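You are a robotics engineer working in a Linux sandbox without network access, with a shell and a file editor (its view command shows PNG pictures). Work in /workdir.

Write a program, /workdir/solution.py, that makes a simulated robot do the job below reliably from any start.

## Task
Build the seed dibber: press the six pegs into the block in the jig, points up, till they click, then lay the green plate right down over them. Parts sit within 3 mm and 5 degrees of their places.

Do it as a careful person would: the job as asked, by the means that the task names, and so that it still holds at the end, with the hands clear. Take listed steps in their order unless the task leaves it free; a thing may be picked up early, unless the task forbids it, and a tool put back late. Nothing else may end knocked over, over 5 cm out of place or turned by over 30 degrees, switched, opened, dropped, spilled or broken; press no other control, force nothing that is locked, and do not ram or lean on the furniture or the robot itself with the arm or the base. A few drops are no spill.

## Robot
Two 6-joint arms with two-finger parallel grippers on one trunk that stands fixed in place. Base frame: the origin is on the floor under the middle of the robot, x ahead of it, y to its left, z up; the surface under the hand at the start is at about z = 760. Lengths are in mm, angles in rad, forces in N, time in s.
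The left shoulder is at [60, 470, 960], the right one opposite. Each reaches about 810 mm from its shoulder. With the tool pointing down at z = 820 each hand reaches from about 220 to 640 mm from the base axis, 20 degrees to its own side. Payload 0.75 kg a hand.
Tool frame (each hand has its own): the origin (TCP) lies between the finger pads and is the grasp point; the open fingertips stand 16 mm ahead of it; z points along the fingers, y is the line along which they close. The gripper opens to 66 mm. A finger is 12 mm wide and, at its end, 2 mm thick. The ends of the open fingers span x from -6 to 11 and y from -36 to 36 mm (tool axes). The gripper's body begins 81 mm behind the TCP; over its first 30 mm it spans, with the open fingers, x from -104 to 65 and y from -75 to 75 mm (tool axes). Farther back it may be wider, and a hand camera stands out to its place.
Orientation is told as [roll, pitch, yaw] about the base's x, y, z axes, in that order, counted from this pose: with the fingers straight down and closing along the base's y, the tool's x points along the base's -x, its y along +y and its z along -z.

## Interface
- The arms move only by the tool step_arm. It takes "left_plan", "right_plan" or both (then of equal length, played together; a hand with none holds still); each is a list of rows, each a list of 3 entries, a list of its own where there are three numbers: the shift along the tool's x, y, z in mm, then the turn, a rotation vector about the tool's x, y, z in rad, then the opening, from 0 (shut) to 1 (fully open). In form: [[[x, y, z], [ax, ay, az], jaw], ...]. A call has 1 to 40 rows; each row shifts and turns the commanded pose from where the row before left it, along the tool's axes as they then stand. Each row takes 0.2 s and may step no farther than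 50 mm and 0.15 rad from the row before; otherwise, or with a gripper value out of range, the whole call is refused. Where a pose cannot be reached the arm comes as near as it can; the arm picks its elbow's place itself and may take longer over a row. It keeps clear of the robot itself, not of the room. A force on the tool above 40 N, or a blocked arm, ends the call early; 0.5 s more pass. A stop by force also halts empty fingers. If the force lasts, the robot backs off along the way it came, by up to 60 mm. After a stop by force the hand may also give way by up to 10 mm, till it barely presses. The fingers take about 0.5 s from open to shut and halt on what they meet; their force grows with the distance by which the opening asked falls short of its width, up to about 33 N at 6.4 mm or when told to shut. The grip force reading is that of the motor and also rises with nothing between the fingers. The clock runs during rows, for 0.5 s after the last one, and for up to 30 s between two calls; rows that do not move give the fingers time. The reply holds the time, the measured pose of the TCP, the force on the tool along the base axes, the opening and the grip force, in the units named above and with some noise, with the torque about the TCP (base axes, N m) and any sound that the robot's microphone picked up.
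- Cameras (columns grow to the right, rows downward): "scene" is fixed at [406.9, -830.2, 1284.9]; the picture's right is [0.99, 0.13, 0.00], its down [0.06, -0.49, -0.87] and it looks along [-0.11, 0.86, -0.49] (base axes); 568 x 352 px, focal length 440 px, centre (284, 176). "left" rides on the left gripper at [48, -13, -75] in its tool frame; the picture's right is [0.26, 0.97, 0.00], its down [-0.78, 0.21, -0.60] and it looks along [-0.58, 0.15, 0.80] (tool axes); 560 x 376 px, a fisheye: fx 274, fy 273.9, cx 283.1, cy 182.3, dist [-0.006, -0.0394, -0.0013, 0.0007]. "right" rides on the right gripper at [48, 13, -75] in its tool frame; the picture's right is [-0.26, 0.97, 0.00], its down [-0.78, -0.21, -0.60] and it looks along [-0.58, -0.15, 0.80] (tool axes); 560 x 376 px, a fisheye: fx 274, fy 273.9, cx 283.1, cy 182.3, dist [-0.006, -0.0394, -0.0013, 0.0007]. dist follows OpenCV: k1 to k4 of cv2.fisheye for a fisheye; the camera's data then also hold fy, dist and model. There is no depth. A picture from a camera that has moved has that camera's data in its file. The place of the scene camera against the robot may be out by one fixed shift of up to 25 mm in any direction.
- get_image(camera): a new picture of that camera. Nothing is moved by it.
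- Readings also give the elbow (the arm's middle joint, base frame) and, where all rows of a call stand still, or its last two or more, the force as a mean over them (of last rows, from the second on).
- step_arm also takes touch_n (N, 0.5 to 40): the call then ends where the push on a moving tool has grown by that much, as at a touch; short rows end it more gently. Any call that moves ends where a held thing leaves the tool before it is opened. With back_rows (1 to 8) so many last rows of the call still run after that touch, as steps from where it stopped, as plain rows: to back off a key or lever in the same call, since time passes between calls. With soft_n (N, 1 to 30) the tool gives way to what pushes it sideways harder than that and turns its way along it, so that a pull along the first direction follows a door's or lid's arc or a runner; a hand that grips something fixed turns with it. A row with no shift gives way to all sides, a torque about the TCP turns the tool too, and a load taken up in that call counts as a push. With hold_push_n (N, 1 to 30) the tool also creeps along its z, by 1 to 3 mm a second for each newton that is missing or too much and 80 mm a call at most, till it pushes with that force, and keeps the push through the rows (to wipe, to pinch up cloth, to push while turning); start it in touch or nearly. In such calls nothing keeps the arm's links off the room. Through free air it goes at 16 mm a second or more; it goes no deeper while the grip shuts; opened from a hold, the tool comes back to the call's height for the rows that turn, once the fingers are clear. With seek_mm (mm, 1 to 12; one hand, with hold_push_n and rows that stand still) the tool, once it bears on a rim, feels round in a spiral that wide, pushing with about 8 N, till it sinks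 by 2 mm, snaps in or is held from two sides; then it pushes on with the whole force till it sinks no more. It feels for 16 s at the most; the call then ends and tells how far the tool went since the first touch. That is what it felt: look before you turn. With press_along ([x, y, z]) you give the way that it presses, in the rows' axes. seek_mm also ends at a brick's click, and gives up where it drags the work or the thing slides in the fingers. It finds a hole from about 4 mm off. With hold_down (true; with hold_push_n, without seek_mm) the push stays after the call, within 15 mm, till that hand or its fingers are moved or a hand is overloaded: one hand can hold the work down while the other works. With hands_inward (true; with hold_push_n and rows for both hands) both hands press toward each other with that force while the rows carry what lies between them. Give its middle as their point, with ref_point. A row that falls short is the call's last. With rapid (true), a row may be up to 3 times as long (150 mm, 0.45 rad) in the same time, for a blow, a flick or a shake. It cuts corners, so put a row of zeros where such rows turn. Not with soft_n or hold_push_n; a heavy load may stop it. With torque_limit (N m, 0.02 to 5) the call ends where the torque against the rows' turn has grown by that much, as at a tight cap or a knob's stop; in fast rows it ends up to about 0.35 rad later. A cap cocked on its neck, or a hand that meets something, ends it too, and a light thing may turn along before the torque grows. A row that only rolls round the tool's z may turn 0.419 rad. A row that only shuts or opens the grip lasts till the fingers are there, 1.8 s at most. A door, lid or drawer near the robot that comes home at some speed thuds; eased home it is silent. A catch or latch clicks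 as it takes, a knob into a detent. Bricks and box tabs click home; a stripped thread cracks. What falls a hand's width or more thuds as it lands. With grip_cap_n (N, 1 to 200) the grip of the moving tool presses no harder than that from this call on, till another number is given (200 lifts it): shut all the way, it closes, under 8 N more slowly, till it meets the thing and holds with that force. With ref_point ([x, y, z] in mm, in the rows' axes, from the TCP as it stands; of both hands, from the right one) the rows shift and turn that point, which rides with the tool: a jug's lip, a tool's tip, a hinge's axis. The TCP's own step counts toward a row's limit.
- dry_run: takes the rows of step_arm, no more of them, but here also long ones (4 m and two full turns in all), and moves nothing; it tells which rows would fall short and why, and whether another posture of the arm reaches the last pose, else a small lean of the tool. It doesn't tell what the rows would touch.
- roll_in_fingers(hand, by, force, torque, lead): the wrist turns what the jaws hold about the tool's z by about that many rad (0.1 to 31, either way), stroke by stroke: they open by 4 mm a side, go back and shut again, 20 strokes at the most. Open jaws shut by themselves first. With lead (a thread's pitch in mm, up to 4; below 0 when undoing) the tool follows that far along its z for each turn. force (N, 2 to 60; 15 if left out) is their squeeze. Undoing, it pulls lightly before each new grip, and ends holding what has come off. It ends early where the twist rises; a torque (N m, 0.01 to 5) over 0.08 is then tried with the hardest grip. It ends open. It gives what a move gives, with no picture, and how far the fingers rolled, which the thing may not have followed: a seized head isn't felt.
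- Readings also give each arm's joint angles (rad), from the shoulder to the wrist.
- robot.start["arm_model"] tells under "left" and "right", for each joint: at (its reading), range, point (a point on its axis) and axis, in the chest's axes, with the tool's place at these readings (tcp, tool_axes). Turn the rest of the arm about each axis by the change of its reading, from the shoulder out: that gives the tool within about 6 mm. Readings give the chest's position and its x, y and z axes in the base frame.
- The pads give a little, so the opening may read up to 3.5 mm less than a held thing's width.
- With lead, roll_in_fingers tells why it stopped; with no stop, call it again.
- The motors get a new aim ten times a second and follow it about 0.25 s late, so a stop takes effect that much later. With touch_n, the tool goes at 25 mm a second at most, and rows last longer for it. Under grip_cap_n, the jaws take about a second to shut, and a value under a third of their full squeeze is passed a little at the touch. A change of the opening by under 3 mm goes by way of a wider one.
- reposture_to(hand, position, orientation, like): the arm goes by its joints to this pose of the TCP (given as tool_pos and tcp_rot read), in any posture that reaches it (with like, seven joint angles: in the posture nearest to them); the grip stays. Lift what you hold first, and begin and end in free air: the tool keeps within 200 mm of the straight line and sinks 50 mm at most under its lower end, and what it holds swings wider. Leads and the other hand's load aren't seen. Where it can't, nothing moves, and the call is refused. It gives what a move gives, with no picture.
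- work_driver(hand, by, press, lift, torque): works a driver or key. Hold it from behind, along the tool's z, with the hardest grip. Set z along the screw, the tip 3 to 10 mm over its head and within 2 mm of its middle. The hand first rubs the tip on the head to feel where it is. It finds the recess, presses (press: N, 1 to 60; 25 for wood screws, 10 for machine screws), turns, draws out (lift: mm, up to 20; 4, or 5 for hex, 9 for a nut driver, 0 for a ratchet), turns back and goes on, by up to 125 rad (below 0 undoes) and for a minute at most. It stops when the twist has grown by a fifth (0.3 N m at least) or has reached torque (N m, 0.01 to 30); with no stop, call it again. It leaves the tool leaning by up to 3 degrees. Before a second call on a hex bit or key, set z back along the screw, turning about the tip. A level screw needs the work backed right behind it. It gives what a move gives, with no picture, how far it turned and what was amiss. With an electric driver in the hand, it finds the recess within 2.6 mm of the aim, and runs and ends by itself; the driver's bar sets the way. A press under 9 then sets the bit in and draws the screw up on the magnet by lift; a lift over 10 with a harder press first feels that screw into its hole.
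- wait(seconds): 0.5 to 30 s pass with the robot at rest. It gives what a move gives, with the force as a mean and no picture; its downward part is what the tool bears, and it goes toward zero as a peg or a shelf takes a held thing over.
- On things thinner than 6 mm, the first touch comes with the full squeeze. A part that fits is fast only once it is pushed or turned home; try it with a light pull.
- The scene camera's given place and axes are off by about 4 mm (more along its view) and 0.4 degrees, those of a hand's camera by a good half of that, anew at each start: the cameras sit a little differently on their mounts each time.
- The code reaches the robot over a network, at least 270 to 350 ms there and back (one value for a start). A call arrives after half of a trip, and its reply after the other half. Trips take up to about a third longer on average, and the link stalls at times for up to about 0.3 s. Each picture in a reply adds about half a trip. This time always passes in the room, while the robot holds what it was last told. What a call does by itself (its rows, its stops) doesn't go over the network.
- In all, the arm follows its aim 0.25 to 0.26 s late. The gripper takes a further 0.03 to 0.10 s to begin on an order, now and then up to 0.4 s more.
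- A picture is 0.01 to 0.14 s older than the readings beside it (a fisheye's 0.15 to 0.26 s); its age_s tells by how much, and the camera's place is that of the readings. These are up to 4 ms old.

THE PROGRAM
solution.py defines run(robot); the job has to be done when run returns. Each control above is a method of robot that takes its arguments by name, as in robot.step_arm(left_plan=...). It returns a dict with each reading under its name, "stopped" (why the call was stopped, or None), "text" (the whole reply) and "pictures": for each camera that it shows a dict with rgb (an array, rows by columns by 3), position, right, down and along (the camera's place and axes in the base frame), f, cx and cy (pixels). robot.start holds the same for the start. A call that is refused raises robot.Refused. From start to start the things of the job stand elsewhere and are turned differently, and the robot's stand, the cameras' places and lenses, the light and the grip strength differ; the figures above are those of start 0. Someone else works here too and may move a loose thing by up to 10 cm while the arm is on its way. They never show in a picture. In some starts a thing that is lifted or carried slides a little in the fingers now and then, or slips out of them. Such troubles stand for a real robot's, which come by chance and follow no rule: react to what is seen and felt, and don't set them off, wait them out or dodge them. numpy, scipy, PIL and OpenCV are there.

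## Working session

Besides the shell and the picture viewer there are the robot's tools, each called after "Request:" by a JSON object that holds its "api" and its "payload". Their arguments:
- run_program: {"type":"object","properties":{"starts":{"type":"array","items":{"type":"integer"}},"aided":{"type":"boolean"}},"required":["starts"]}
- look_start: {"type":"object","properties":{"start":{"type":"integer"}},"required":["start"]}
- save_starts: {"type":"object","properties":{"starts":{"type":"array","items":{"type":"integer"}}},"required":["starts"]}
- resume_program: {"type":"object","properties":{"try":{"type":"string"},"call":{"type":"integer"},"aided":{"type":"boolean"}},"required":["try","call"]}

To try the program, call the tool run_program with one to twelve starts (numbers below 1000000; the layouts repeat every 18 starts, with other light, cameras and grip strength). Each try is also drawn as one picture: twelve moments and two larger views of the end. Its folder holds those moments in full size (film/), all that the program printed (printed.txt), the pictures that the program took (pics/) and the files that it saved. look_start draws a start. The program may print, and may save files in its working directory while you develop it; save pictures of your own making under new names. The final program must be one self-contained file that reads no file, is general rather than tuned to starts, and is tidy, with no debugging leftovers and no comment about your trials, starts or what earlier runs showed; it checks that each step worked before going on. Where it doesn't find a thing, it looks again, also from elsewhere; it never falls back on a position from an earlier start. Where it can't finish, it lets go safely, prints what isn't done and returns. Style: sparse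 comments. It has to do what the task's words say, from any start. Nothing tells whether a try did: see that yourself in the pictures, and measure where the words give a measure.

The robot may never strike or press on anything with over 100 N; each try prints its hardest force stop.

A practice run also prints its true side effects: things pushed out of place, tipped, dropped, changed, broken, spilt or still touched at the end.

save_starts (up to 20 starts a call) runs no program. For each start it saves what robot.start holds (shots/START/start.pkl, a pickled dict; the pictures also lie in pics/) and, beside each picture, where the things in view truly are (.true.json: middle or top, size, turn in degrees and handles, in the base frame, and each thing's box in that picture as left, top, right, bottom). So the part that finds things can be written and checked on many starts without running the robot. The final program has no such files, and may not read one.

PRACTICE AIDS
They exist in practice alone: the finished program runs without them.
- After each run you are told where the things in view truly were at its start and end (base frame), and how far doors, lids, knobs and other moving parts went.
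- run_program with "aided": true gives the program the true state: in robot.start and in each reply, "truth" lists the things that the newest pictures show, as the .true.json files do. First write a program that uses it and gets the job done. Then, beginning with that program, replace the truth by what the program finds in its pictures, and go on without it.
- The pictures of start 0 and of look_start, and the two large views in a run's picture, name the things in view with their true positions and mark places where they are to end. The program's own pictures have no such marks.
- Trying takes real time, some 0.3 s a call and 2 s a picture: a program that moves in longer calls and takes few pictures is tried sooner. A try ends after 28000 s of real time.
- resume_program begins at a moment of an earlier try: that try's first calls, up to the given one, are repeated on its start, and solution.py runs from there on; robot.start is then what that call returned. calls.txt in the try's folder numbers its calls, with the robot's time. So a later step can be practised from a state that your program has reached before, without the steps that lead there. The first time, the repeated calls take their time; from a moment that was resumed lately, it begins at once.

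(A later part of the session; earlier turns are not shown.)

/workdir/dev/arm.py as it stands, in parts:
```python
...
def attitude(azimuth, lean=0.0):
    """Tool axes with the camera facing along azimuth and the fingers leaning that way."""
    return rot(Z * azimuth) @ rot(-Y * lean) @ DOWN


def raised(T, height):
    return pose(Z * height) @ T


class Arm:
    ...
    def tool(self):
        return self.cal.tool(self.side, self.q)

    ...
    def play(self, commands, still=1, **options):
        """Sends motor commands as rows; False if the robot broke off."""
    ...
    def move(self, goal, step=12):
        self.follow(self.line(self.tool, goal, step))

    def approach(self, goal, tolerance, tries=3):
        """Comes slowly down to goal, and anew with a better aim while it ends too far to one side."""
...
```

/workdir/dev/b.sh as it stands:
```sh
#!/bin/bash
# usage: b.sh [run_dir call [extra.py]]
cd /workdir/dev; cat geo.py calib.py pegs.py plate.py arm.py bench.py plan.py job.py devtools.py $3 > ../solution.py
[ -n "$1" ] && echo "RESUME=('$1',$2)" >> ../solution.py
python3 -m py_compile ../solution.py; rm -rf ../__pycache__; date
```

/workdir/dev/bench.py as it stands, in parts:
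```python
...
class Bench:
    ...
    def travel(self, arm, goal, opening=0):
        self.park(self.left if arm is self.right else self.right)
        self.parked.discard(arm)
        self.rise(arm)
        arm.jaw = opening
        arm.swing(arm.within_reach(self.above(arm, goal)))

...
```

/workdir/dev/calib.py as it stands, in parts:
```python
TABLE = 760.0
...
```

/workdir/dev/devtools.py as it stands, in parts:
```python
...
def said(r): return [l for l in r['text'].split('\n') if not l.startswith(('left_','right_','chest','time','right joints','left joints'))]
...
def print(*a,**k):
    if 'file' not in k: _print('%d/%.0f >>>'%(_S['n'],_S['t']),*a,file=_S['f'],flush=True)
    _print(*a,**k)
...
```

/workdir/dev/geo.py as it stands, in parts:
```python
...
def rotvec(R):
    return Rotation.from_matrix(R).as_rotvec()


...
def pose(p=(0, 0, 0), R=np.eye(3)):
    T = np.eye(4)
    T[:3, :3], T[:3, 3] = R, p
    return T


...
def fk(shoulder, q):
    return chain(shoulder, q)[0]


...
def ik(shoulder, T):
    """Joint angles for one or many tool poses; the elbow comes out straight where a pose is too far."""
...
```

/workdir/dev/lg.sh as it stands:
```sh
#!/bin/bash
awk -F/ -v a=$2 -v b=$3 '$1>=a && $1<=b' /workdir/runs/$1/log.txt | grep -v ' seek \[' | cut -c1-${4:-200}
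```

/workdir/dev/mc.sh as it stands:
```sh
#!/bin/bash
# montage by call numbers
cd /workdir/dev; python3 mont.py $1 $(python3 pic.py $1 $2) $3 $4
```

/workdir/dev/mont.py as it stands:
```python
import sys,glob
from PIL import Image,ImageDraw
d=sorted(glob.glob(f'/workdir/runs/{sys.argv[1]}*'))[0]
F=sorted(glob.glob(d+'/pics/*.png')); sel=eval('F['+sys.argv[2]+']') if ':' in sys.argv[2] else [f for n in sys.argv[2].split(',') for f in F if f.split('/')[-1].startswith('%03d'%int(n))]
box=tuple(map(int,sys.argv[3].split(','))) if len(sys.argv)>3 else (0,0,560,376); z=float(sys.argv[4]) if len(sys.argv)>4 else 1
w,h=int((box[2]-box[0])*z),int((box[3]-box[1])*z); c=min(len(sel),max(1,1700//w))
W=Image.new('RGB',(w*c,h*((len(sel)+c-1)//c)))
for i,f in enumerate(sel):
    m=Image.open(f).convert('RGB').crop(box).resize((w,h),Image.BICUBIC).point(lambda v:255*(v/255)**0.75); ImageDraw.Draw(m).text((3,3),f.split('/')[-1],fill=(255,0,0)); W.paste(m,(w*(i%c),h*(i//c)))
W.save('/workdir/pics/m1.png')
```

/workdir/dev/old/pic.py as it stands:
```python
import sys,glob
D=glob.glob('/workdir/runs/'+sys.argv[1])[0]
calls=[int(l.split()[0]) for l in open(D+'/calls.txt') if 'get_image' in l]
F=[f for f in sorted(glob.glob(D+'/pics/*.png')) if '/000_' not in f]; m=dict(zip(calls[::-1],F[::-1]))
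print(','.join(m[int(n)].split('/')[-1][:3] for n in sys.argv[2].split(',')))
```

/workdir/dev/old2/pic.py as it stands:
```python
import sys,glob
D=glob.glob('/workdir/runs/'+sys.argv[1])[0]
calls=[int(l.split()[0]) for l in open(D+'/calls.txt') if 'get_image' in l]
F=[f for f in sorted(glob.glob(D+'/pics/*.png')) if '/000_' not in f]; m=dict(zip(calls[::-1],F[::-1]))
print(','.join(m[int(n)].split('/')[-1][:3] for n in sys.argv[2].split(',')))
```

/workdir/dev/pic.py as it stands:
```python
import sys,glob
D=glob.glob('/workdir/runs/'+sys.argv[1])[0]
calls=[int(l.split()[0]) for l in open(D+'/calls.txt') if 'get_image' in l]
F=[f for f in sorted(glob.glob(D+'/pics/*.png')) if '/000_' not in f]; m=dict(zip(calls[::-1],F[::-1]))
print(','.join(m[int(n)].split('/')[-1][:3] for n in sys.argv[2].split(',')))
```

Request:
{"api": "run_program", "payload": {"starts": [27,29,30,31,33,34]}}

```text
start 27: the program ran to its end; ended at 574 s after 237 calls; force stops 0; side effects: none; picture: runs/020_start27/film.png
truly, at the start (base frame, mm): depth plate middle [451.0, -284.0, 783.0], turned -91.0 degrees; dibber peg middle [295.0, 191.0, 786.0], turned -114.0 degrees; dibber peg middle [358.0, 199.0, 786.0], turned 94.0 degrees; dibber peg middle [455.0, 215.0, 786.0], turned 42.0 degrees; dibber peg middle [324.0, 58.0, 786.0], turned -166.0 degrees; dibber peg middle [365.0, 88.0, 786.0], turned -73.0 degrees; dibber peg middle [438.0, 76.0, 786.0], turned -77.0 degrees; dibber block middle [415.0, -50.0, 778.0], turned -90.0 degrees; peg rack middle [380.0, 140.0, 773.0], turned -90.0 degrees; plate rest middle [451.0, -284.0, 769.0], turned -91.0 degrees; rubber stamp middle [550.0, -100.0, 799.0], turned -90.0 degrees; ink pad middle [555.0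, -7.0, 766.0], turned 0.0 degrees; blunt pencil middle [580.0, -228.0, 763.0], turned -86.0 degrees; blunt pencil middle [610.0, -228.0, 763.0], turned -93.0 degrees; ink pad lid middle [555.0, 67.0, 762.0], turned to 180.0 degrees (shut 0.0, open 180.0); mount board card middle [565.0, 190.0, 761.0], turned -87.0 degrees
truly, at the end (base frame, mm): depth plate middle [415.0, -49.0, 795.0], turned 90.0 degrees; dibber peg middle [397.0, -9.0, 805.0], turned 62.0 degrees; dibber peg middle [433.0, -9.0, 805.0], turned 142.0 degrees; dibber peg middle [397.0, -49.0, 804.0], turned -18.0 degrees; dibber peg middle [433.0, -90.0, 804.0], turned -135.0 degrees; dibber peg middle [397.0, -89.0, 805.0], turned -121.0 degrees; dibber peg middle [434.0, -49.0, 804.0], turned -78.0 degrees; sharpener crank middle [600.0, -449.0, 818.0], turned to 0.0 degrees (shut 0.0, open 360.0); plate rest middle [451.0, -283.0, 769.0], turned -91.0 degrees; shavings tray middle [600.0, -370.0, 790.0], turned -90.0 degrees; scribbled paper sheet middle [619.0, 466.0, 760.0], its own corners [[539.0, 566.0, 760.0], [551.0, 357.0, 760.0], [699.0, 365.0, 760.0], [687.0, 575.0, 760.0]], 100% lying open; peg rack middle [380.0, 140.0, 773.0], turned -90.0 degrees; blunt pencil middle [580.0, -228.0, 763.0], turned -86.0 degrees
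truly, parts that move: ink pad lid turns from 0 (shut) to 180 (open) degrees: 180 at the start, 180 to 180 on the way, 180 at the end; sharpener crank turns from 0 (shut) to 360 (open) degrees: 0 at the start, 0 to 0 on the way, 0 at the end; front left nail slides from 0 (shut) to 20 (open) mm: 0 at the start, 0 to 0 on the way, 0 at the end; front right nail slides from 0 (shut) to 20 (open) mm: 0 at the start, 0 to 0 on the way, 0 at the end; back left nail slides from 0 (shut) to 20 (open) mm: 0 at the start, 0 to 0 on the way, 0 at the end; kitchen scale tare button slides from 0 (shut) to 2 (open) mm: -0 at the start, -0 to -0 on the way, -0 at the end
Setback: a peg is no longer where it was
Setback: the peg has left the fingers
Setback: the plate is not seen where it was
Setback: the plate has left the fingers
Setback: the plate is not over the pegs
Setback: the plate was not right down
The dibber is built.

start 29: the program ran to its end; ended at 510 s after 228 calls; force stops 0; side effects: none; picture: runs/020_start29/film.png
truly, at the start (base frame, mm): depth plate middle [313.0, -223.0, 783.0], turned -103.0 degrees; dibber peg middle [243.0, 92.0, 786.0], turned 72.0 degrees; dibber peg middle [376.0, 120.0, 800.0], turned -79.0 degrees; dibber peg middle [418.0, 128.0, 800.0], turned -79.0 degrees; dibber peg middle [331.0, 14.0, 786.0], turned -96.0 degrees; dibber peg middle [358.0, -24.0, 786.0], turned 30.0 degrees; dibber peg middle [414.0, 17.0, 786.0], turned 84.0 degrees; peg rack middle [380.0, 99.0, 773.0], turned -79.0 degrees; plate rest middle [313.0, -223.0, 769.0], turned -103.0 degrees; dibber block middle [415.0, -100.0, 778.0], turned -90.0 degrees; rubber stamp middle [550.0, -150.0, 799.0], turned -90.0 degrees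; ink pad lid middle [555.0, 17.0, 762.0], turned to 180.0 degrees (shut 0.0, open 180.0); ink pad middle [555.0, -57.0, 766.0], turned 0.0 degrees; mount board card middle [565.0, 140.0, 761.0], turned -87.0 degrees; blunt pencil middle [580.0, -278.0, 763.0], turned -86.0 degrees
truly, at the end (base frame, mm): depth plate middle [415.0, -100.0, 795.0], turned -90.0 degrees; dibber peg middle [397.0, -140.0, 804.0], turned 110.0 degrees; dibber peg middle [396.0, -60.0, 805.0], turned -68.0 degrees; dibber peg middle [433.0, -60.0, 804.0], turned -90.0 degrees; dibber peg middle [433.0, -100.0, 805.0], turned -110.0 degrees; dibber peg middle [433.0, -140.0, 804.0], turned 59.0 degrees; dibber peg middle [397.0, -100.0, 804.0], turned 70.0 degrees; sharpener crank middle [600.0, -499.0, 818.0], turned to 0.0 degrees (shut 0.0, open 360.0); shavings tray middle [600.0, -420.0, 790.0], turned -90.0 degrees; plate rest middle [313.0, -224.0, 769.0], turned -103.0 degrees; blunt pencil middle [580.0, -278.0, 763.0], turned -86.0 degrees; blunt pencil middle [610.0, -278.0, 763.0], turned -93.0 degrees
truly, parts that move: ink pad lid turns from 0 (shut) to 180 (open) degrees: 180 at the start, 180 to 180 on the way, 180 at the end; front left nail slides from 0 (shut) to 20 (open) mm: 0 at the start, 0 to 0 on the way, 0 at the end; front right nail slides from 0 (shut) to 20 (open) mm: 0 at the start, 0 to 0 on the way, 0 at the end; sharpener crank turns from 0 (shut) to 360 (open) degrees: 0 at the start, 0 to 0 on the way, 0 at the end
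Setback: a peg is no longer where it was
Setback: the peg has left the fingers
Setback: the plate is not seen where it was
Setback: the plate has left the fingers
Setback: the plate is not over the pegs
Setback: the plate was not right down
The dibber is built.

start 30: the program ran to its end; ended at 555 s after 252 calls; force stops 0; side effects: none; picture: runs/020_start30/film.png
truly, at the start (base frame, mm): depth plate middle [480.0, -272.0, 783.0], turned -101.0 degrees; dibber peg middle [306.0, 145.0, 786.0], turned -16.0 degrees; dibber peg middle [397.0, 135.0, 800.0], turned -92.0 degrees; dibber peg middle [439.0, 133.0, 800.0], turned -92.0 degrees; dibber peg middle [279.0, 83.0, 786.0], turned 134.0 degrees; dibber peg middle [360.0, -3.0, 786.0], turned 21.0 degrees; dibber peg middle [446.0, 25.0, 786.0], turned 159.0 degrees; dibber block middle [415.0, -100.0, 778.0], turned -90.0 degrees; plate rest middle [480.0, -272.0, 769.0], turned -101.0 degrees; rubber stamp middle [550.0, -150.0, 799.0], turned -90.0 degrees; peg rack middle [396.0, 114.0, 773.0], turned -92.0 degrees; ink pad middle [555.0, -57.0, 766.0], turned 0.0 degrees; blunt pencil middle [580.0, -278.0, 763.0], turned -86.0 degrees; ink pad lid middle [555.0, 17.0, 762.0], turned to 180.0 degrees (shut 0.0, open 180.0); blunt pencil middle [610.0, -278.0, 763.0], turned -93.0 degrees; front bottom slat middle [680.0, -60.0, 813.0], turned -90.0 degrees
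truly, at the end (base frame, mm): depth plate middle [414.0, -99.0, 795.0], turned -90.0 degrees; dibber peg middle [432.0, -99.0, 805.0], turned -3.0 degrees; dibber peg middle [396.0, -59.0, 805.0], turned -58.0 degrees; dibber peg middle [432.0, -59.0, 804.0], turned -140.0 degrees; dibber peg middle [433.0, -139.0, 804.0], turned 102.0 degrees; dibber peg middle [397.0, -99.0, 804.0], turned -72.0 degrees; dibber peg middle [396.0, -139.0, 804.0], turned 133.0 degrees; sharpener crank middle [600.0, -499.0, 818.0], turned to 0.0 degrees (shut 0.0, open 360.0); shavings tray middle [600.0, -420.0, 790.0], turned -90.0 degrees; plate rest middle [489.0, -276.0, 769.0], turned -110.0 degrees; scribbled paper sheet middle [619.0, 416.0, 760.0], its own corners [[539.0, 516.0, 760.0], [551.0, 307.0, 760.0], [699.0, 315.0, 760.0], [687.0, 525.0, 760.0]], 100% lying open; blunt pencil middle [580.0, -278.0, 763.0], turned -86.0 degrees; blunt pencil middle [610.0, -278.0, 763.0], turned -93.0 degrees
truly, parts that move: ink pad lid turns from 0 (shut) to 180 (open) degrees: 180 at the start, 180 to 180 on the way, 180 at the end; front right nail slides from 0 (shut) to 20 (open) mm: 0 at the start, 0 to 0 on the way, 0 at the end; front left nail slides from 0 (shut) to 20 (open) mm: 0 at the start, 0 to 0 on the way, 0 at the end; sharpener crank turns from 0 (shut) to 360 (open) degrees: 0 at the start, 0 to 0 on the way, 0 at the end; kitchen scale tare button slides from 0 (shut) to 2 (open) mm: -0 at the start, -0 to -0 on the way, -0 at the end; back right nail slides from 0 (shut) to 20 (open) mm: 0 at the start, 0 to 0 on the way, 0 at the end
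Setback: the peg has left the fingers
Setback: the plate is not seen where it was
Setback: the plate has left the fingers
Setback: the plate is not over the pegs
Setback: the plate is not seen where it was
Setback: the fingers did not close on the plate
Setback: the plate was not right down
The dibber is built.

start 31: the program ran to its end; ended at 505 s after 233 calls; force stops 0; side effects: none; picture: runs/020_start31/film.png
truly, at the start (base frame, mm): depth plate middle [351.0, -366.0, 783.0], turned -110.0 degrees; dibber peg middle [355.0, 59.0, 786.0], turned 45.0 degrees; dibber peg middle [430.0, 11.0, 800.0], turned -90.0 degrees; dibber peg middle [460.0, 56.0, 786.0], turned 138.0 degrees; dibber peg middle [304.0, -38.0, 786.0], turned 52.0 degrees; dibber peg middle [405.0, -91.0, 786.0], turned 172.0 degrees; dibber peg middle [506.0, -12.0, 786.0], turned 41.0 degrees; peg rack middle [430.0, -10.0, 773.0], turned -90.0 degrees; dibber block middle [465.0, -200.0, 778.0], turned -90.0 degrees; plate rest middle [351.0, -366.0, 769.0], turned -110.0 degrees; rubber stamp middle [600.0, -250.0, 799.0], turned -90.0 degrees; mount board card middle [615.0, 40.0, 761.0], turned -87.0 degrees; ink pad lid middle [605.0, -83.0, 762.0], turned to 180.0 degrees (shut 0.0, open 180.0); blunt pencil middle [630.0, -378.0, 763.0], turned -86.0 degrees; ink pad middle [605.0, -157.0, 766.0], turned 0.0 degrees; blunt pencil middle [660.0, -378.0, 763.0], turned -93.0 degrees
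truly, at the end (base frame, mm): depth plate middle [465.0, -199.0, 795.0], turned -91.0 degrees; dibber peg middle [447.0, -239.0, 804.0], turned 15.0 degrees; dibber peg middle [483.0, -200.0, 804.0], turned -137.0 degrees; dibber peg middle [449.0, -159.0, 804.0], turned 96.0 degrees; dibber peg middle [483.0, -240.0, 804.0], turned 18.0 degrees; dibber peg middle [484.0, -160.0, 805.0], turned 156.0 degrees; dibber peg middle [448.0, -199.0, 804.0], turned -83.0 degrees; plate rest middle [351.0, -366.0, 769.0], turned -110.0 degrees; sharpener crank middle [650.0, -599.0, 818.0], turned to 0.0 degrees (shut 0.0, open 360.0); shavings tray middle [650.0, -520.0, 790.0], turned -90.0 degrees; dibber block middle [465.0, -200.0, 778.0], turned -91.0 degrees; blunt pencil middle [630.0, -378.0, 763.0], turned -86.0 degrees; blunt pencil middle [660.0, -378.0, 763.0], turned -93.0 degrees; rubber stamp middle [600.0, -250.0, 799.0], turned -90.0 degrees
truly, parts that move: ink pad lid turns from 0 (shut) to 180 (open) degrees: 180 at the start, 180 to 180 on the way, 180 at the end; front left nail slides from 0 (shut) to 20 (open) mm: 0 at the start, 0 to 0 on the way, 0 at the end; front right nail slides from 0 (shut) to 20 (open) mm: 0 at the start, 0 to 0 on the way, 0 at the end; paper drawer slides from 0 (shut) to 330 (open) mm: 0 at the start, 0 to 0 on the way, 0 at the end; sharpener crank turns from 0 (shut) to 360 (open) degrees: 0 at the start, 0 to 0 on the way, 0 at the end
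Setback: the peg has left the fingers
Setback: the plate has left the fingers
Setback: the plate has left the fingers
Setback: the right arm was stopped: stopped in row 3 (right hand): the held thing left the tool; the commanded pose is now the measured one
Setback: the plate is not over the pegs
Setback: the plate was not right down
The dibber is built.

start 33: the program ran to its end; ended at 927 s after 330 calls; force stops 3, the hardest at 44 N; side effects: none; picture: runs/020_start33/film.png
truly, at the start (base frame, mm): depth plate middle [459.0, -306.0, 783.0], turned -78.0 degrees; dibber peg middle [305.0, 142.0, 786.0], turned 157.0 degrees; dibber peg middle [425.0, 163.0, 786.0], turned -35.0 degrees; dibber peg middle [461.0, 199.0, 786.0], turned -61.0 degrees; dibber peg middle [296.0, 90.0, 786.0], turned 180.0 degrees; dibber peg middle [348.0, 124.0, 786.0], turned 167.0 degrees; dibber peg middle [507.0, 30.0, 800.0], turned -95.0 degrees; dibber block middle [465.0, -100.0, 778.0], turned -90.0 degrees; peg rack middle [467.0, 54.0, 773.0], turned -95.0 degrees; plate rest middle [459.0, -306.0, 769.0], turned -78.0 degrees; rubber stamp middle [600.0, -150.0, 799.0], turned -90.0 degrees; ink pad middle [605.0, -57.0, 766.0], turned 0.0 degrees; blunt pencil middle [630.0, -278.0, 763.0], turned -86.0 degrees; mount board card middle [615.0, 140.0, 761.0], turned -87.0 degrees; ink pad lid middle [605.0, 17.0, 762.0], turned to 180.0 degrees (shut 0.0, open 180.0); blunt pencil middle [660.0, -278.0, 763.0], turned -93.0 degrees
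truly, at the end (base frame, mm): depth plate middle [459.0, -306.0, 783.0], turned -78.0 degrees; dibber peg middle [305.0, 142.0, 786.0], turned 157.0 degrees; dibber peg middle [482.0, -59.0, 804.0], turned 176.0 degrees; dibber peg middle [461.0, 199.0, 786.0], turned -61.0 degrees; dibber peg middle [512.0, 52.0, 768.0], turned -70.0 degrees; dibber peg middle [482.0, -99.0, 804.0], turned 119.0 degrees; dibber peg middle [482.0, -139.0, 805.0], turned -59.0 degrees; peg rack middle [422.0, 37.0, 773.0], turned -84.0 degrees; ink pad lid middle [605.0, 17.0, 762.0], turned to 180.0 degrees (shut 0.0, open 180.0); dibber block middle [464.0, -99.0, 778.0], turned -90.0 degrees; mount board card middle [615.0, 140.0, 761.0], turned -87.0 degrees; ink pad middle [605.0, -57.0, 766.0], turned 0.0 degrees; rubber stamp middle [600.0, -150.0, 799.0], turned -90.0 degrees; front left nail middle [730.0, 61.0, 829.0], slid to 0.0 (shut 0.0, open 20.0); front bottom slat middle [730.0, -60.0, 813.0], turned -90.0 degrees; upturned seed box frame middle [770.0, -60.0, 785.0], turned -90.0 degrees
truly, parts that move: ink pad lid turns from 0 (shut) to 180 (open) degrees: 180 at the start, 180 to 180 on the way, 180 at the end; front right nail slides from 0 (shut) to 20 (open) mm: 0 at the start, 0 to 0 on the way, 0 at the end; sharpener crank turns from 0 (shut) to 360 (open) degrees: 0 at the start, 0 to 0 on the way, 0 at the end; front left nail slides from 0 (shut) to 20 (open) mm: 0 at the start, 0 to 0 on the way, 0 at the end; paper drawer slides from 0 (shut) to 330 (open) mm: 0 at the start, 0 to 0 on the way, 0 at the end
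Setback: a peg is no longer where it was
Setback: the peg has left the fingers
Setback: the peg did not go into its hole
Setback: the peg did not go into its hole
Setback: the peg did not go into its hole
Setback: the peg did not go into its hole
Setback: the peg did not go into its hole
Setback: the right arm was stopped: stopped in row 14 (right hand): the force on the tool passed its limit at 44 N (the readings are from after the stop); the commanded pose is now the measured one
Setback: the right arm was stopped: out of reach
Setback: the right arm was stopped: out of reach
Setback: the right arm was stopped: out of reach
Setback: the right arm was stopped: out of reach
Setback: the right arm was stopped: out of reach
Setback: the right arm was stopped: out of reach
Setback: the right arm was stopped: stopped in row 2 (right hand): the force on the tool passed its limit at 40 N (the readings are from after the stop); the commanded pose is now the measured one
Setback: the right arm was stopped: out of reach
Not done: 3 peg(s) not in the block; the plate is not laid

start 34: the program ran to its end; ended at 597 s after 273 calls; force stops 0; side effects: none; picture: runs/020_start34/film.png
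truly, at the start (base frame, mm): depth plate middle [377.0, -321.0, 783.0], turned -124.0 degrees; dibber peg middle [252.0, 142.0, 786.0], turned -169.0 degrees; dibber peg middle [393.0, 155.0, 786.0], turned -63.0 degrees; dibber peg middle [418.0, 208.0, 786.0], turned 146.0 degrees; dibber peg middle [286.0, 102.0, 786.0], turned 148.0 degrees; dibber peg middle [398.0, 46.0, 800.0], turned -94.0 degrees; dibber peg middle [440.0, 42.0, 800.0], turned -94.0 degrees; dibber block middle [415.0, -100.0, 778.0], turned -90.0 degrees; peg rack middle [399.0, 67.0, 773.0], turned -94.0 degrees; plate rest middle [377.0, -321.0, 769.0], turned -124.0 degrees; rubber stamp middle [550.0, -150.0, 799.0], turned -90.0 degrees; ink pad middle [555.0, -57.0, 766.0], turned 0.0 degrees; blunt pencil middle [580.0, -278.0, 763.0], turned -86.0 degrees; mount board card middle [565.0, 140.0, 761.0], turned -87.0 degrees; blunt pencil middle [610.0, -278.0, 763.0], turned -93.0 degrees; front right nail middle [680.0, -181.0, 829.0], slid to 0.0 (shut 0.0, open 20.0)
truly, at the end (base frame, mm): depth plate middle [416.0, -100.0, 795.0], turned 90.0 degrees; dibber peg middle [398.0, -100.0, 804.0], turned -37.0 degrees; dibber peg middle [434.0, -60.0, 804.0], turned -53.0 degrees; dibber peg middle [398.0, -60.0, 804.0], turned 6.0 degrees; dibber peg middle [398.0, -140.0, 804.0], turned 101.0 degrees; dibber peg middle [434.0, -100.0, 805.0], turned -108.0 degrees; dibber peg middle [434.0, -140.0, 804.0], turned -136.0 degrees; plate rest middle [377.0, -321.0, 769.0], turned -124.0 degrees; sharpener crank middle [600.0, -499.0, 818.0], turned to 0.0 degrees (shut 0.0, open 360.0); shavings tray middle [600.0, -420.0, 790.0], turned -90.0 degrees; scribbled paper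 sheet middle [619.0, 416.0, 760.0], its own corners [[539.0, 516.0, 760.0], [551.0, 307.0, 760.0], [699.0, 315.0, 760.0], [687.0, 525.0, 760.0]], 100% lying open; blunt pencil middle [580.0, -278.0, 763.0], turned -86.0 degrees; blunt pencil middle [610.0, -278.0, 763.0], turned -93.0 degrees
truly, parts that move: front right nail slides from 0 (shut) to 20 (open) mm: 0 at the start, 0 to 0 on the way, 0 at the end; ink pad lid turns from 0 (shut) to 180 (open) degrees: 180 at the start, 180 to 180 on the way, 180 at the end; front left nail slides from 0 (shut) to 20 (open) mm: 0 at the start, 0 to 0 on the way, 0 at the end; sharpener crank turns from 0 (shut) to 360 (open) degrees: 0 at the start, 0 to 0 on the way, 0 at the end; back left nail slides from 0 (shut) to 20 (open) mm: 0 at the start, 0 to 0 on the way, 0 at the end
Setback: the peg has left the fingers
Setback: the peg is not in its hole
Setback: the plate is not seen where it was
Setback: the plate has left the fingers
Setback: the plate is not over the pegs
Setback: the plate was not right down
The dibber is built.
```

```bash
cd /workdir && dev/lg.sh 020_start33 26 330 150 | grep -E "plan|>>>|found|snap" | head -50
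```

```text
51/122 found [460.6 194.4 759.9] [-0. -0. 10.] 474 0.8943396226415095
51/122 found [424.2 158.6 760. ] [ 0.  0. 10.] 454 0.9190283400809717
51/122 found [346.8 120.  760. ] [ 0.  0. 10.] 391 0.8947368421052632
51/122 found [505.   24.7 773.6] [ 0. -0. 10.] 354 0.8509615384615384
51/122 found [303.9 138.5 760. ] [ 0.  -0.1 10. ] 299 0.8846153846153846
51/122 found [294.6  86.4 759.9] [ 0.  0. 10.] 254 0.9621212121212122
51/122 plan 12.1 right [346.9 120.  760. ] 0 -> [ 480.  -105.2  778. ] ('block', 2) lean 25.0 direct 2.1 1.0 1.1
65/171 said ['heard: snap']
68/175 plan 10.2 right [294.7  86.4 760. ] 0 -> [ 444.5 -144.7  778. ] ('block', 1) lean 10.0 direct 0.3 0.2 0.2
68/175 >>> TEST shift [  9.8 -55.6   0. ]
71/181 >>> Setback: a peg is no longer where it was
77/197 found [295.   86.6 760.4] [-0.  0. 10.] 77 1.0
77/197 plan 11.3 right [294.9  86.6 760. ] 0 -> [ 444.5 -105.   778. ] ('block', 3) lean 10.0 direct 0.6 0.3 0.2
84/216 >>> TEST drop at row 3 of 10
87/222 >>> Setback: the peg has left the fingers
94/236 found [353.9  30.6 767.8] [-9.8 -1.7  0. ] 133 0.9925373134328358
94/236 plan 27.9 right [505.1  24.7 774. ] 0 -> [ 479.8 -146.2  778. ] ('block', 0) lean 25.0 direct 3.0 1.7 1.4
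107/278 said ['the right tool went since the first touch: [0.3, 2.1, -8.5]', 'heard: snap', 'stopped in row 5 (right hand): it sank and bears again, o
110/282 plan 24.5 left [424.3 158.6 760. ] 0 -> [479.7 -66.  778. ] ('block', 4) lean 30.0 direct 3.9 1.9 1.9
125/320 said ['heard: snap']
128/324 plan 21.1 right [353.9  30.6 767.5] 90 -> [ 443.6 -146.4  778. ] ('block', 1) lean -50.0 direct 16.0 11.1 4.8
176/462 >>> Setback: the peg did not go into its hole
208/568 >>> Setback: the peg did not go into its hole
241/668 >>> Setback: the peg did not go into its hole
274/774 >>> Setback: the peg did not go into its hole
307/884 >>> Setback: the peg did not go into its hole
313/900 >>> Setback: the right arm was stopped: stopped in row 14 (right hand): the force on the tool passed its limit at 44 N (the readings are from 
315/904 >>> Setback: the right arm was stopped: out of reach
317/907 >>> Setback: the right arm was stopped: out of reach
319/910 >>> Setback: the right arm was stopped: out of reach
321/914 >>> Setback: the right arm was stopped: out of reach
323/917 >>> Setback: the right arm was stopped: out of reach
325/920 >>> Setback: the right arm was stopped: out of reach
327/923 >>> Setback: the right arm was stopped: stopped in row 2 (right hand): the force on the tool passed its limit at 40 N (the readings are from a
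330/927 >>> Setback: the right arm was stopped: out of reach
330/927 >>> Not done: 3 peg(s) not in the block; the plate is not laid
```

View /workdir/runs/020_start33/film.png

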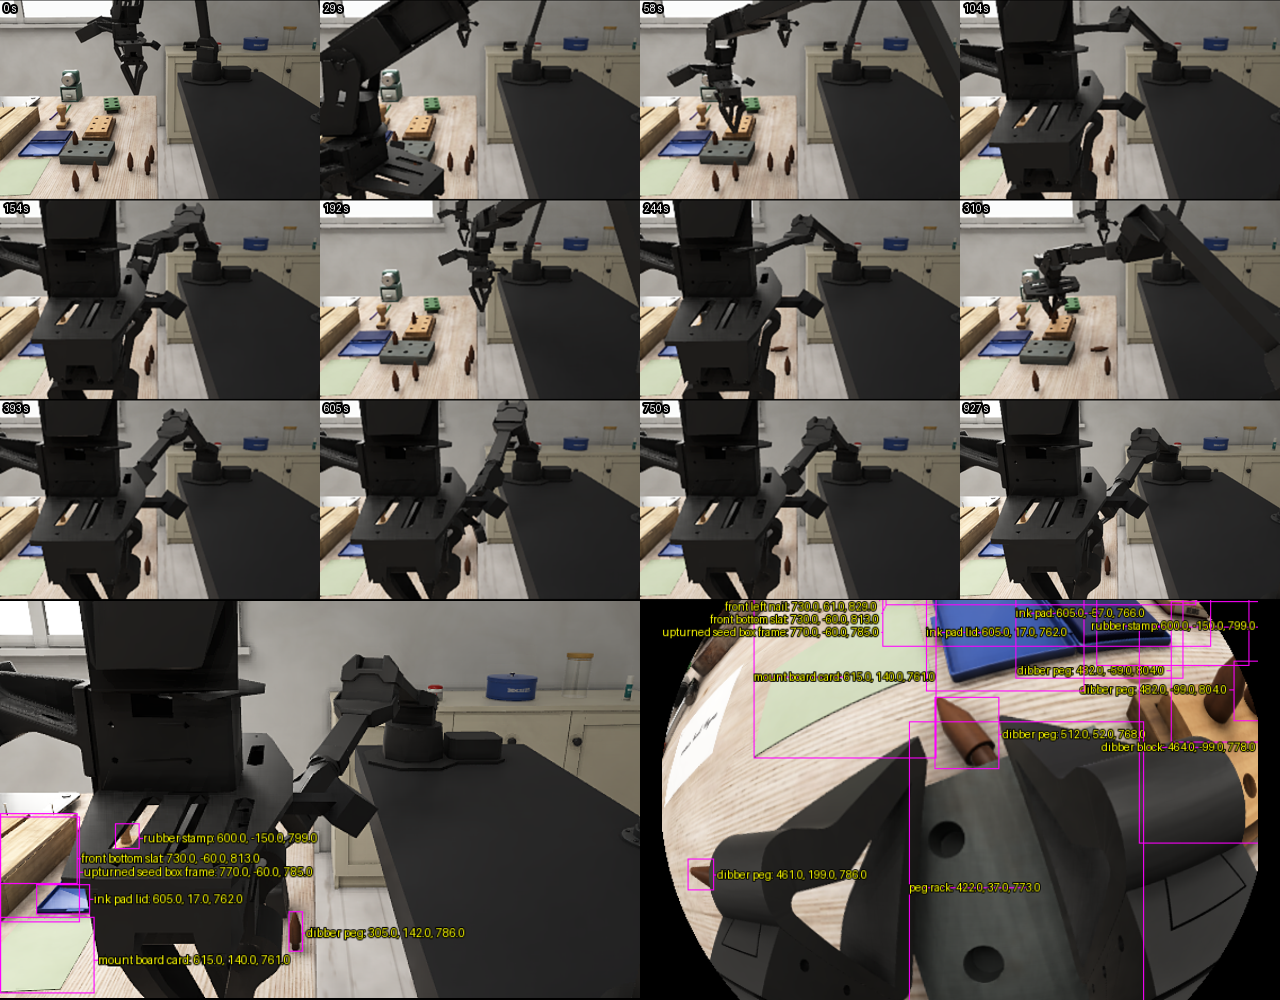

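```bash
cd /workdir; dev/lg.sh 020_start33 128 190 130 | grep -v "said" | uniq | head -48; echo ...; dev/lg.sh 020_start33 307 317 260; dev/lg.sh 020_start33 0 50 | head -5; grep get_image runs/020_start33/calls.txt | awk '$1>128 && $1<185 || $1>305 {printf "%s ", $1}'
```

```text
128/324 --- checkpoint [0, 2, 4] [0, 2, 4]
128/324 plan 21.1 right [353.9  30.6 767.5] 90 -> [ 443.6 -146.4  778. ] ('block', 1) lean -50.0 direct 16.0 11.1 4.8
132/336 pick [5.5 3.6 0. ] 30 0.86 [-5.8 -4.1 74.7]
133/341 approach [ 2.4 -0.1  4.4] [0.8 0.  1.5]
134/343 approach [1.9 0.9 4.5] [ 2.1 -0.4  3.1]
135/343    wide 14 12 0.51 [ 4.2  2.2 -0. ]
135/343 pick [9.6 3.4 0. ] 24 0.57 [-2.3  1.   4.3]
136/347 approach [-0.9  1.5  4.6] [-1.2  1.4  3.1]
137/349 approach [-0.4  1.9  4.1] [-1.1  2.1  4.1]
138/349    wide 12 14 0.57 [ 0.2  0.  -0. ]
138/349 pick [13.8  5.   0. ] 23 0.53 [-4.9  2.1  4.4]
139/353 approach [-2.6  3.5  4. ] [-1.1  2.1  2.6]
140/355 approach [-1.7  3.3  3.9] [-2.3  3.7  3.8]
141/355    wide 13 14 0.55 [ 0.2  0.1 -0. ]
141/355 pick [12.   5.6  0. ] 24 0.53 [0.1 2.7 3.8]
142/358 approach [-0.1  2.3  4.1] [-0.3  1.7  2.9]
143/361 approach [0.3 2.6 3.9] [-0.3  2.9  4. ]
149/372    wide 12 17 0.58 [ 3.6 -0.2 -5. ]
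149/372    held [-8.5 -0.  29.2] -> [ 3.3 -0.2 -9. ] [ 0.1 -0.   0.1] 20 19
150/377 approach [0.2 1.1 2. ] [0.  0.9 1.2]
151/379 approach [0.9 0.3 0.5] [0.5 0.2 0.5]
152/382 entered [ 1.2  0.8 -3.1] [-5.7, -8.4, 7.1]
154/394    held [-5.2 -0.2 20.2] -> [ 3.  -0.5 -4. ] [-0.2 -0.4 -0.2] 29 33
154/394 entered [ 4.6 -6.   1.5] [-5.3, -6.3, 6.9]
156/395    held [-2.2 -0.7 16.2] -> [ 0.3  0.3 -0.4] [-0.1 -0.3 -0.1] 32 35
156/395 entered [  6.2 -14.    2.2] [3.1, 10.2, 4.3]
158/398    held [-2.  -0.4 15.8] -> [-0.   0.6 -1.1] [ 0.1 -0.4  0.1] 45 47
159/402 approach [ 4.6 -8.7  1. ] [ 5.2 -7.8  0.7]
160/404 approach [ 2.3 -2.7  0.3] [ 1.  -1.8  0.4]
161/407 approach [ 0.2 -0.8  0.2] [-0.1 -1.5 -0.3]
162/410 entered [ 2. -0.  3.] [-5.9, -5.7, 13.4]
164/427    held [-2.   0.2 14.7] -> [-0.  -0.1  0.8] [-0. -0. -0.] 33 33
164/427 entered [6.  1.5 2.2] [-3.0, -6.9, 7.9]
166/429    held [-2.   0.  15.4] -> [ 0.  -0.   0.1] [-0. -0. -0.] 29 30
166/429 entered [7.5 2.1 2.5] [3.6, 5.5, 2.6]
168/432    held [-2.   0.  15.5] -> [-0.1  0.3 -0.7] [ 0.1 -0.2  0.1] 53 55
169/435 approach [ 1.9  4.5 11.7] [0.2 2.4 4. ]
170/437 approach [-0.7  0.7  1.9] [-0.7  1.7  2.4]
171/440 approach [-0.1  1.3  1.5] [-0.6  1.9  1.9]
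172/443 entered [0.4 2.  3.2] [-5.5, -7.3, 9.6]
174/460    held [-2.1  0.3 14.9] -> [-0.1 -0.2  0.9] [0.  0.1 0. ] 27 28
174/460 entered [ 1.4 10.6  1.8] [-7.9, -14.2, 9.8]
176/462    held [-2.2  0.1 15.8] -> [-0.  -0.  -0.4] [0.2 0.2 0.2] 32 31
176/462 entered [-3.6 28.3  8.1] [-4.9, -8.5, 1.4]
176/462 >>> Setback: the peg did not go into its hole
176/462 
177/464 --- checkpoint [0, 2, 4] [0, 2, 4]
181/473    held [-2.2  0.1 15.4] -> [-0.2  0.1 -0. ] [0. 0. 0.] 44 45
...
307/884    wide 8 17 0.71 [ 5.5 -0.1  8.6]
307/884    held [-4.8  0.4 11.3] -> [ 1.9 -0.1  5.3] [-10.8   0.1 -15. ] 17 20
307/884 entered [-36.5 -18.4  -0.3] [8.1, 8.2, 5.3]
307/884 >>> Setback: the peg did not go into its hole
307/884 
308/886 said ['stops so far: 1, the hardest at 40 N']
308/886 --- checkpoint [0, 2, 4] [0, 2, 4]
309/890 said ['stops so far: 1, the hardest at 40 N']
310/892 said ['stops so far: 1, the hardest at 40 N']
311/895 said ['stops so far: 1, the hardest at 40 N']
312/895    wide 20 21 0.69 [ 0.4  0.2 -0.6]
312/895    held [-2.9  0.3 16.6] -> [ 0.8 -0.5  1.6] [-0.2  0.2 -0.2] 32 33
313/900 said ['stops so far: 2, the hardest at 44 N', 'stopped in row 14 (right hand): the force on the tool passed its limit at 44 N (the readings are from after the stop); the commanded pose is now the measured one']
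313/900 >>> Setback: the right arm was stopped: stopped in row 14 (right hand): the force on the tool passed its limit at 44 N (the readings are from after the stop); the commanded pose is now the measured one
313/900 
314/902 said ['stops so far: 2, the hardest at 44 N']
314/902 --- checkpoint [0, 2, 4] [0, 2, 4]
315/904 said ['right hand out of reach, approached as far as the arm can: row 2 (row 2: joint 2 at its end (1 is at the shoulder); short by 22.0 mm and 0.035 rad)', 'stops so far: 2, the hardest at 44 N']
315/904 >>> Setback: the right arm was stopped: out of reach
315/904 
316/905 said ['stops so far: 2, the hardest at 44 N']
316/905 --- checkpoint [0, 2, 4] [0, 2, 4]
317/907 said ['right hand out of reach, approached as far as the arm can: row 1 (row 1: joint 2 at its end (1 is at the shoulder); short by 31.0 mm and 0.052 rad)', 'stops so far: 2, the hardest at 44 N']
317/907 >>> Setback: the right arm was stopped: out of reach
317/907 
132 135 138 141 144 149 154 156 158 164 166 168 174 176 181 307 312 
```

```bash
cd /workdir && dev/mc.sh 020_start33 132,135,144,149,158,181; awk '$1<=52' runs/020_start33/calls.txt | grep -c get_image;  dev/lg.sh 020_start33 181 210 130 | grep -v said | head -24
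```

```text
24
181/473    held [-2.2  0.1 15.4] -> [-0.2  0.1 -0. ] [0. 0. 0.] 44 45
182/477 approach [ 1.1 -0.2  1.7] [ 0.9 -0.3  0.9]
183/480 approach [0.1 0.6 1.7] [0.4 0.4 1.5]
184/482 entered [3.3 3.6 4.4] [-4.7, -5.1, 10.0]
186/499    held [-2.4  0.2 15.4] -> [ 0.  -0.1  0.5] [0.  0.1 0. ] 33 34
186/499 entered [ 2.3 -2.5  3.6] [-2.3, -3.0, 6.4]
188/501    held [-2.4  0.1 15.9] -> [ 0.  -0.  -0.1] [0.  0.1 0. ] 35 34
188/501 entered [ 0.7 -6.1  4.2] [2.8, 8.1, 0.8]
190/504    held [-2.4  0.  15.9] -> [-0.1  0.1 -0.4] [0.1 0.1 0.1] 42 40
191/508 approach [-0.7 -4.   0.7] [ 0.1 -2.4  0.2]
192/510 approach [-0.6 -0.9  0.5] [-0.2 -1.5  0.4]
193/513 approach [-0.8 -0.6  0.5] [-0.5 -1.   0.5]
194/516 entered [1.5 2.8 3.1] [-4.9, -8.7, 10.0]
196/533    held [-2.5  0.1 15.4] -> [-0.1 -0.   0.4] [0.  0.1 0. ] 33 34
196/533 entered [-1.   3.5  2.8] [1.2, 3.4, 10.0]
198/535    held [-2.5  0.1 15.9] -> [ 0.  -0.1  0. ] [0.  0.1 0. ] 34 34
198/535 entered [-3.9  3.1  3.1] [3.3, 6.0, 0.5]
200/537    held [-2.5  0.  15.9] -> [-0.1  0.  -0.2] [0.  0.1 0. ] 43 47
201/541 approach [-7.3  2.   0.2] [-6.9  3.8  0.5]
202/544 approach [-3.9  1.7  0.3] [-1.8 -0.8 -0.7]
203/546 approach [-0.1 -0.3  0.3] [-0.5 -0.3  0.4]
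204/549 entered [2.7 2.2 2.8] [-3.7, -4.8, 10.2]
206/566    held [-2.6  0.1 15.7] -> [ 0.1 -0.1  0.2] [0.1 0.2 0.1] 34 33
206/566 entered [ 4.6 -6.   2.7] [5.6, 5.7, 5.8]
```

View /workdir/pics/m1.png

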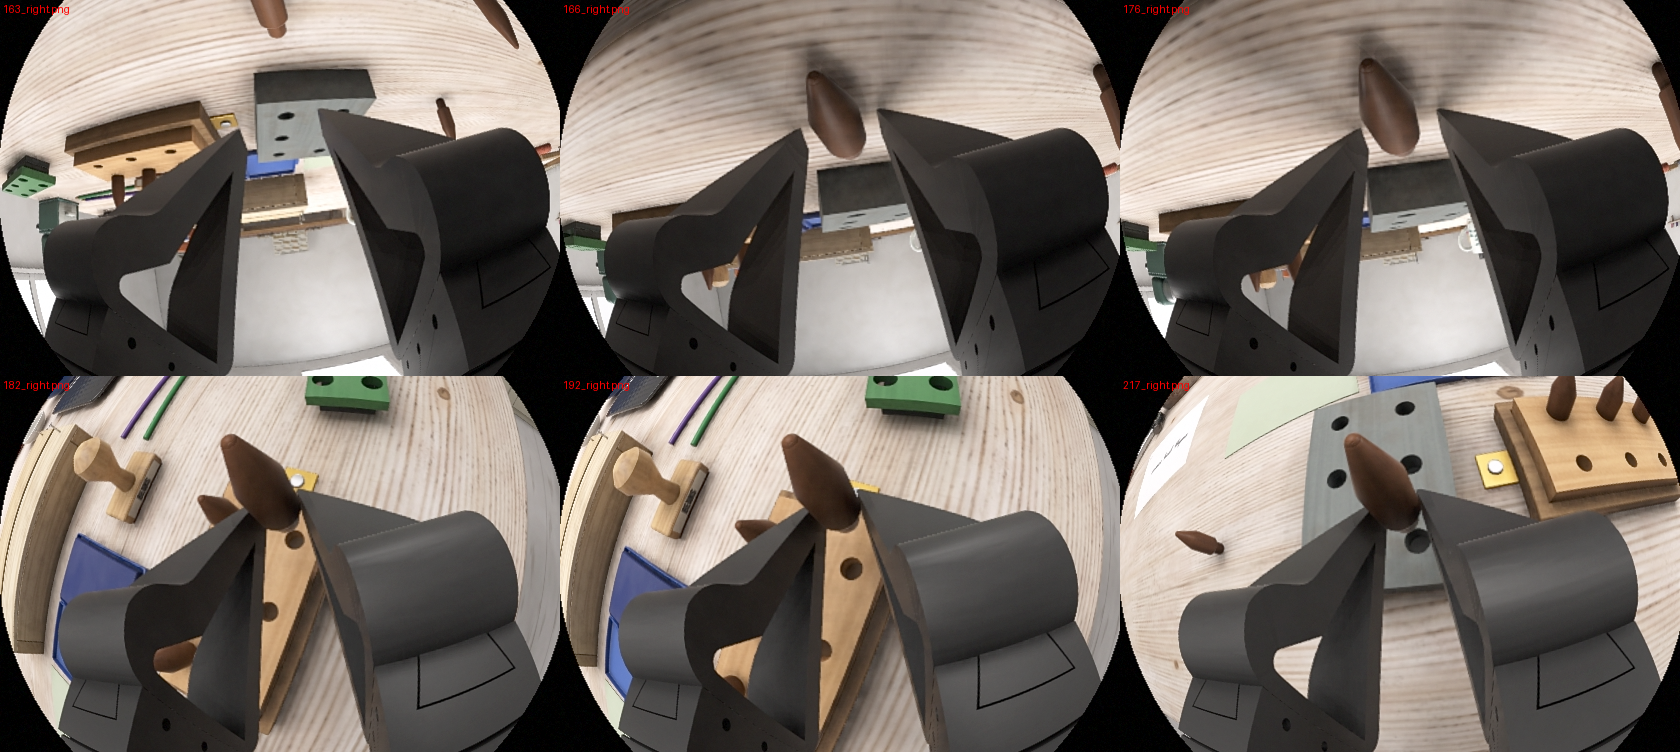

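```bash
cd /workdir/dev && cat > exp8.py <<'E'
def resumed(J):
    a=J.right
    T=pose([380,-200,TABLE+16],attitude(0.6))
    J.travel(a,T,0)
    def probe(tag):
        lag,cov=a.lag.copy(),a.lag_cov.copy(); a.lag_cov*=0
        a.move(raised(T,40),8); a.lag[:]=lag; a.lag_cov*=0
        a.move(raised(T,15),3); a.lag[:],a.lag_cov[:]=lag,cov
        print(tag,a.tool[:3,3]-raised(T,15)[:3,3],rotvec(a.tool[:3,:3]@T[:3,:3].T)*1000)
    a.approach(raised(T,15),.1,3); probe('ref')
    def touch():
        down=-a.tool[2,:3]
        ok=a.play([ik(a.shoulder,raised(fk(a.shoulder,a.command),-d)) for d in np.arange(1,31,1.5)],0,touch_n=2)
        print('touch',ok,a.tool[:3,3]-T[:3,3],said(a.reply))
    for k in range(4):
        a.move(raised(T,-8),1.6)
        stale=a.command.copy()
        ok=a.play([],5,hold_push_n=6,seek_mm=3,press_along=(-a.tool[2,:3]).tolist())
        print('seek',ok,a.tool[:3,3]-T[:3,3],'cmd-meas',fk(a.shoulder,stale)[:3,3]-fk(a.shoulder,a.q)[:3,3],said(a.reply))
        a.command=a.q.copy(); a.way=np.zeros(6)
        if k%2: touch()
        probe('after')
        if not k%2: touch(); probe('resync')
E
./b.sh 020_start33 128 exp8.py
```

```text
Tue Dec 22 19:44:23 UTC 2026
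```

Request:
{"api": "resume_program", "payload": {"try": "runs/020_start33", "call": 128}}

```text
start 33: the program crashed; ended at 375 s after 16 calls; force stops 1, the hardest at 43 N; side effects: none; picture: runs/021_start33/film.png
truly, at the start (base frame, mm): depth plate middle [459.0, -306.0, 783.0], turned -78.0 degrees; dibber peg middle [305.0, 142.0, 786.0], turned 157.0 degrees; dibber peg middle [425.0, 163.0, 786.0], turned -35.0 degrees; dibber peg middle [461.0, 199.0, 786.0], turned -61.0 degrees; dibber peg middle [296.0, 90.0, 786.0], turned 180.0 degrees; dibber peg middle [348.0, 124.0, 786.0], turned 167.0 degrees; dibber peg middle [507.0, 30.0, 800.0], turned -95.0 degrees; dibber block middle [465.0, -100.0, 778.0], turned -90.0 degrees; peg rack middle [467.0, 54.0, 773.0], turned -95.0 degrees; plate rest middle [459.0, -306.0, 769.0], turned -78.0 degrees; rubber stamp middle [600.0, -150.0, 799.0], turned -90.0 degrees; ink pad middle [605.0, -57.0, 766.0], turned 0.0 degrees; blunt pencil middle [630.0, -278.0, 763.0], turned -86.0 degrees; mount board card middle [615.0, 140.0, 761.0], turned -87.0 degrees; ink pad lid middle [605.0, 17.0, 762.0], turned to 180.0 degrees (shut 0.0, open 180.0); blunt pencil middle [660.0, -278.0, 763.0], turned -93.0 degrees
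truly, at the end (base frame, mm): depth plate middle [459.0, -306.0, 783.0], turned -78.0 degrees; dibber peg middle [305.0, 142.0, 786.0], turned 157.0 degrees; dibber peg middle [483.0, -60.0, 804.0], turned 176.0 degrees; dibber peg middle [461.0, 199.0, 786.0], turned -61.0 degrees; dibber peg middle [330.0, 30.0, 768.0], turned 100.0 degrees; dibber peg middle [483.0, -101.0, 804.0], turned 119.0 degrees; dibber peg middle [483.0, -139.0, 805.0], turned -59.0 degrees; dibber block middle [465.0, -101.0, 778.0], turned -90.0 degrees; plate rest middle [459.0, -306.0, 769.0], turned -78.0 degrees; rubber stamp middle [600.0, -150.0, 799.0], turned -90.0 degrees; blunt pencil middle [630.0, -278.0, 763.0], turned -86.0 degrees; ink pad middle [605.0, -57.0, 766.0], turned 0.0 degrees; peg rack middle [467.0, 54.0, 773.0], turned -95.0 degrees; blunt pencil middle [660.0, -278.0, 763.0], turned -93.0 degrees; ink pad lid middle [605.0, 17.0, 762.0], turned to 180.0 degrees (shut 0.0, open 180.0); shavings tray middle [650.0, -420.0, 790.0], turned -90.0 degrees
truly, parts that move: ink pad lid turns from 0 (shut) to 180 (open) degrees: 180 at the start, 180 to 180 on the way, 180 at the end
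ref [-1.  -0.7  0. ] [3.6 0.6 2.9]
seek True [-8.9  4.7  1.7] cmd-meas [  8.4  -5.  -15. ] ['the right tool went since the first touch: [-7.4, 5.6, 0.1]']
after [ -3.5   4.2 -11.9] [-1.3 21.2 -1.1]
touch False [-3.7  4.   1.4] ["stopped in row 4 (right hand): the force on the tool changed by as much as was asked; the commanded pose now lies on the row's line, as far along as the tool got"]
resync [-1.6  0.3 -4.7] [-2.6 10.3 -4.3]
Traceback (most recent call last):
  File "solution.py", line 1611, in run
    if RESUME: resumed(load(robot,*RESUME))
               ~~~~~~~^^^^^^^^^^^^^^^^^^^^^
  File "solution.py", line 1635, in resumed
    a.move(raised(T,-8),1.6)
    ~~~~~~^^^^^^^^^^^^^^^^^^
  File "solution.py", line 896, in move
    self.follow(self.line(self.tool, goal, step))
    ~~~~~~~~~~~^^^^^^^^^^^^^^^^^^^^^^^^^^^^^^^^^^
  File "solution.py", line 879, in follow
    raise Setback("the %s arm was stopped: %s" % (self.side, self.reply["stopped"] or "out of reach"))
<run_path>.Setback: the right arm was stopped: stopped in row 13 (right hand): the force on the tool passed its limit at 43 N (the readings are from after the stop); the commanded pose is now the measured one
```

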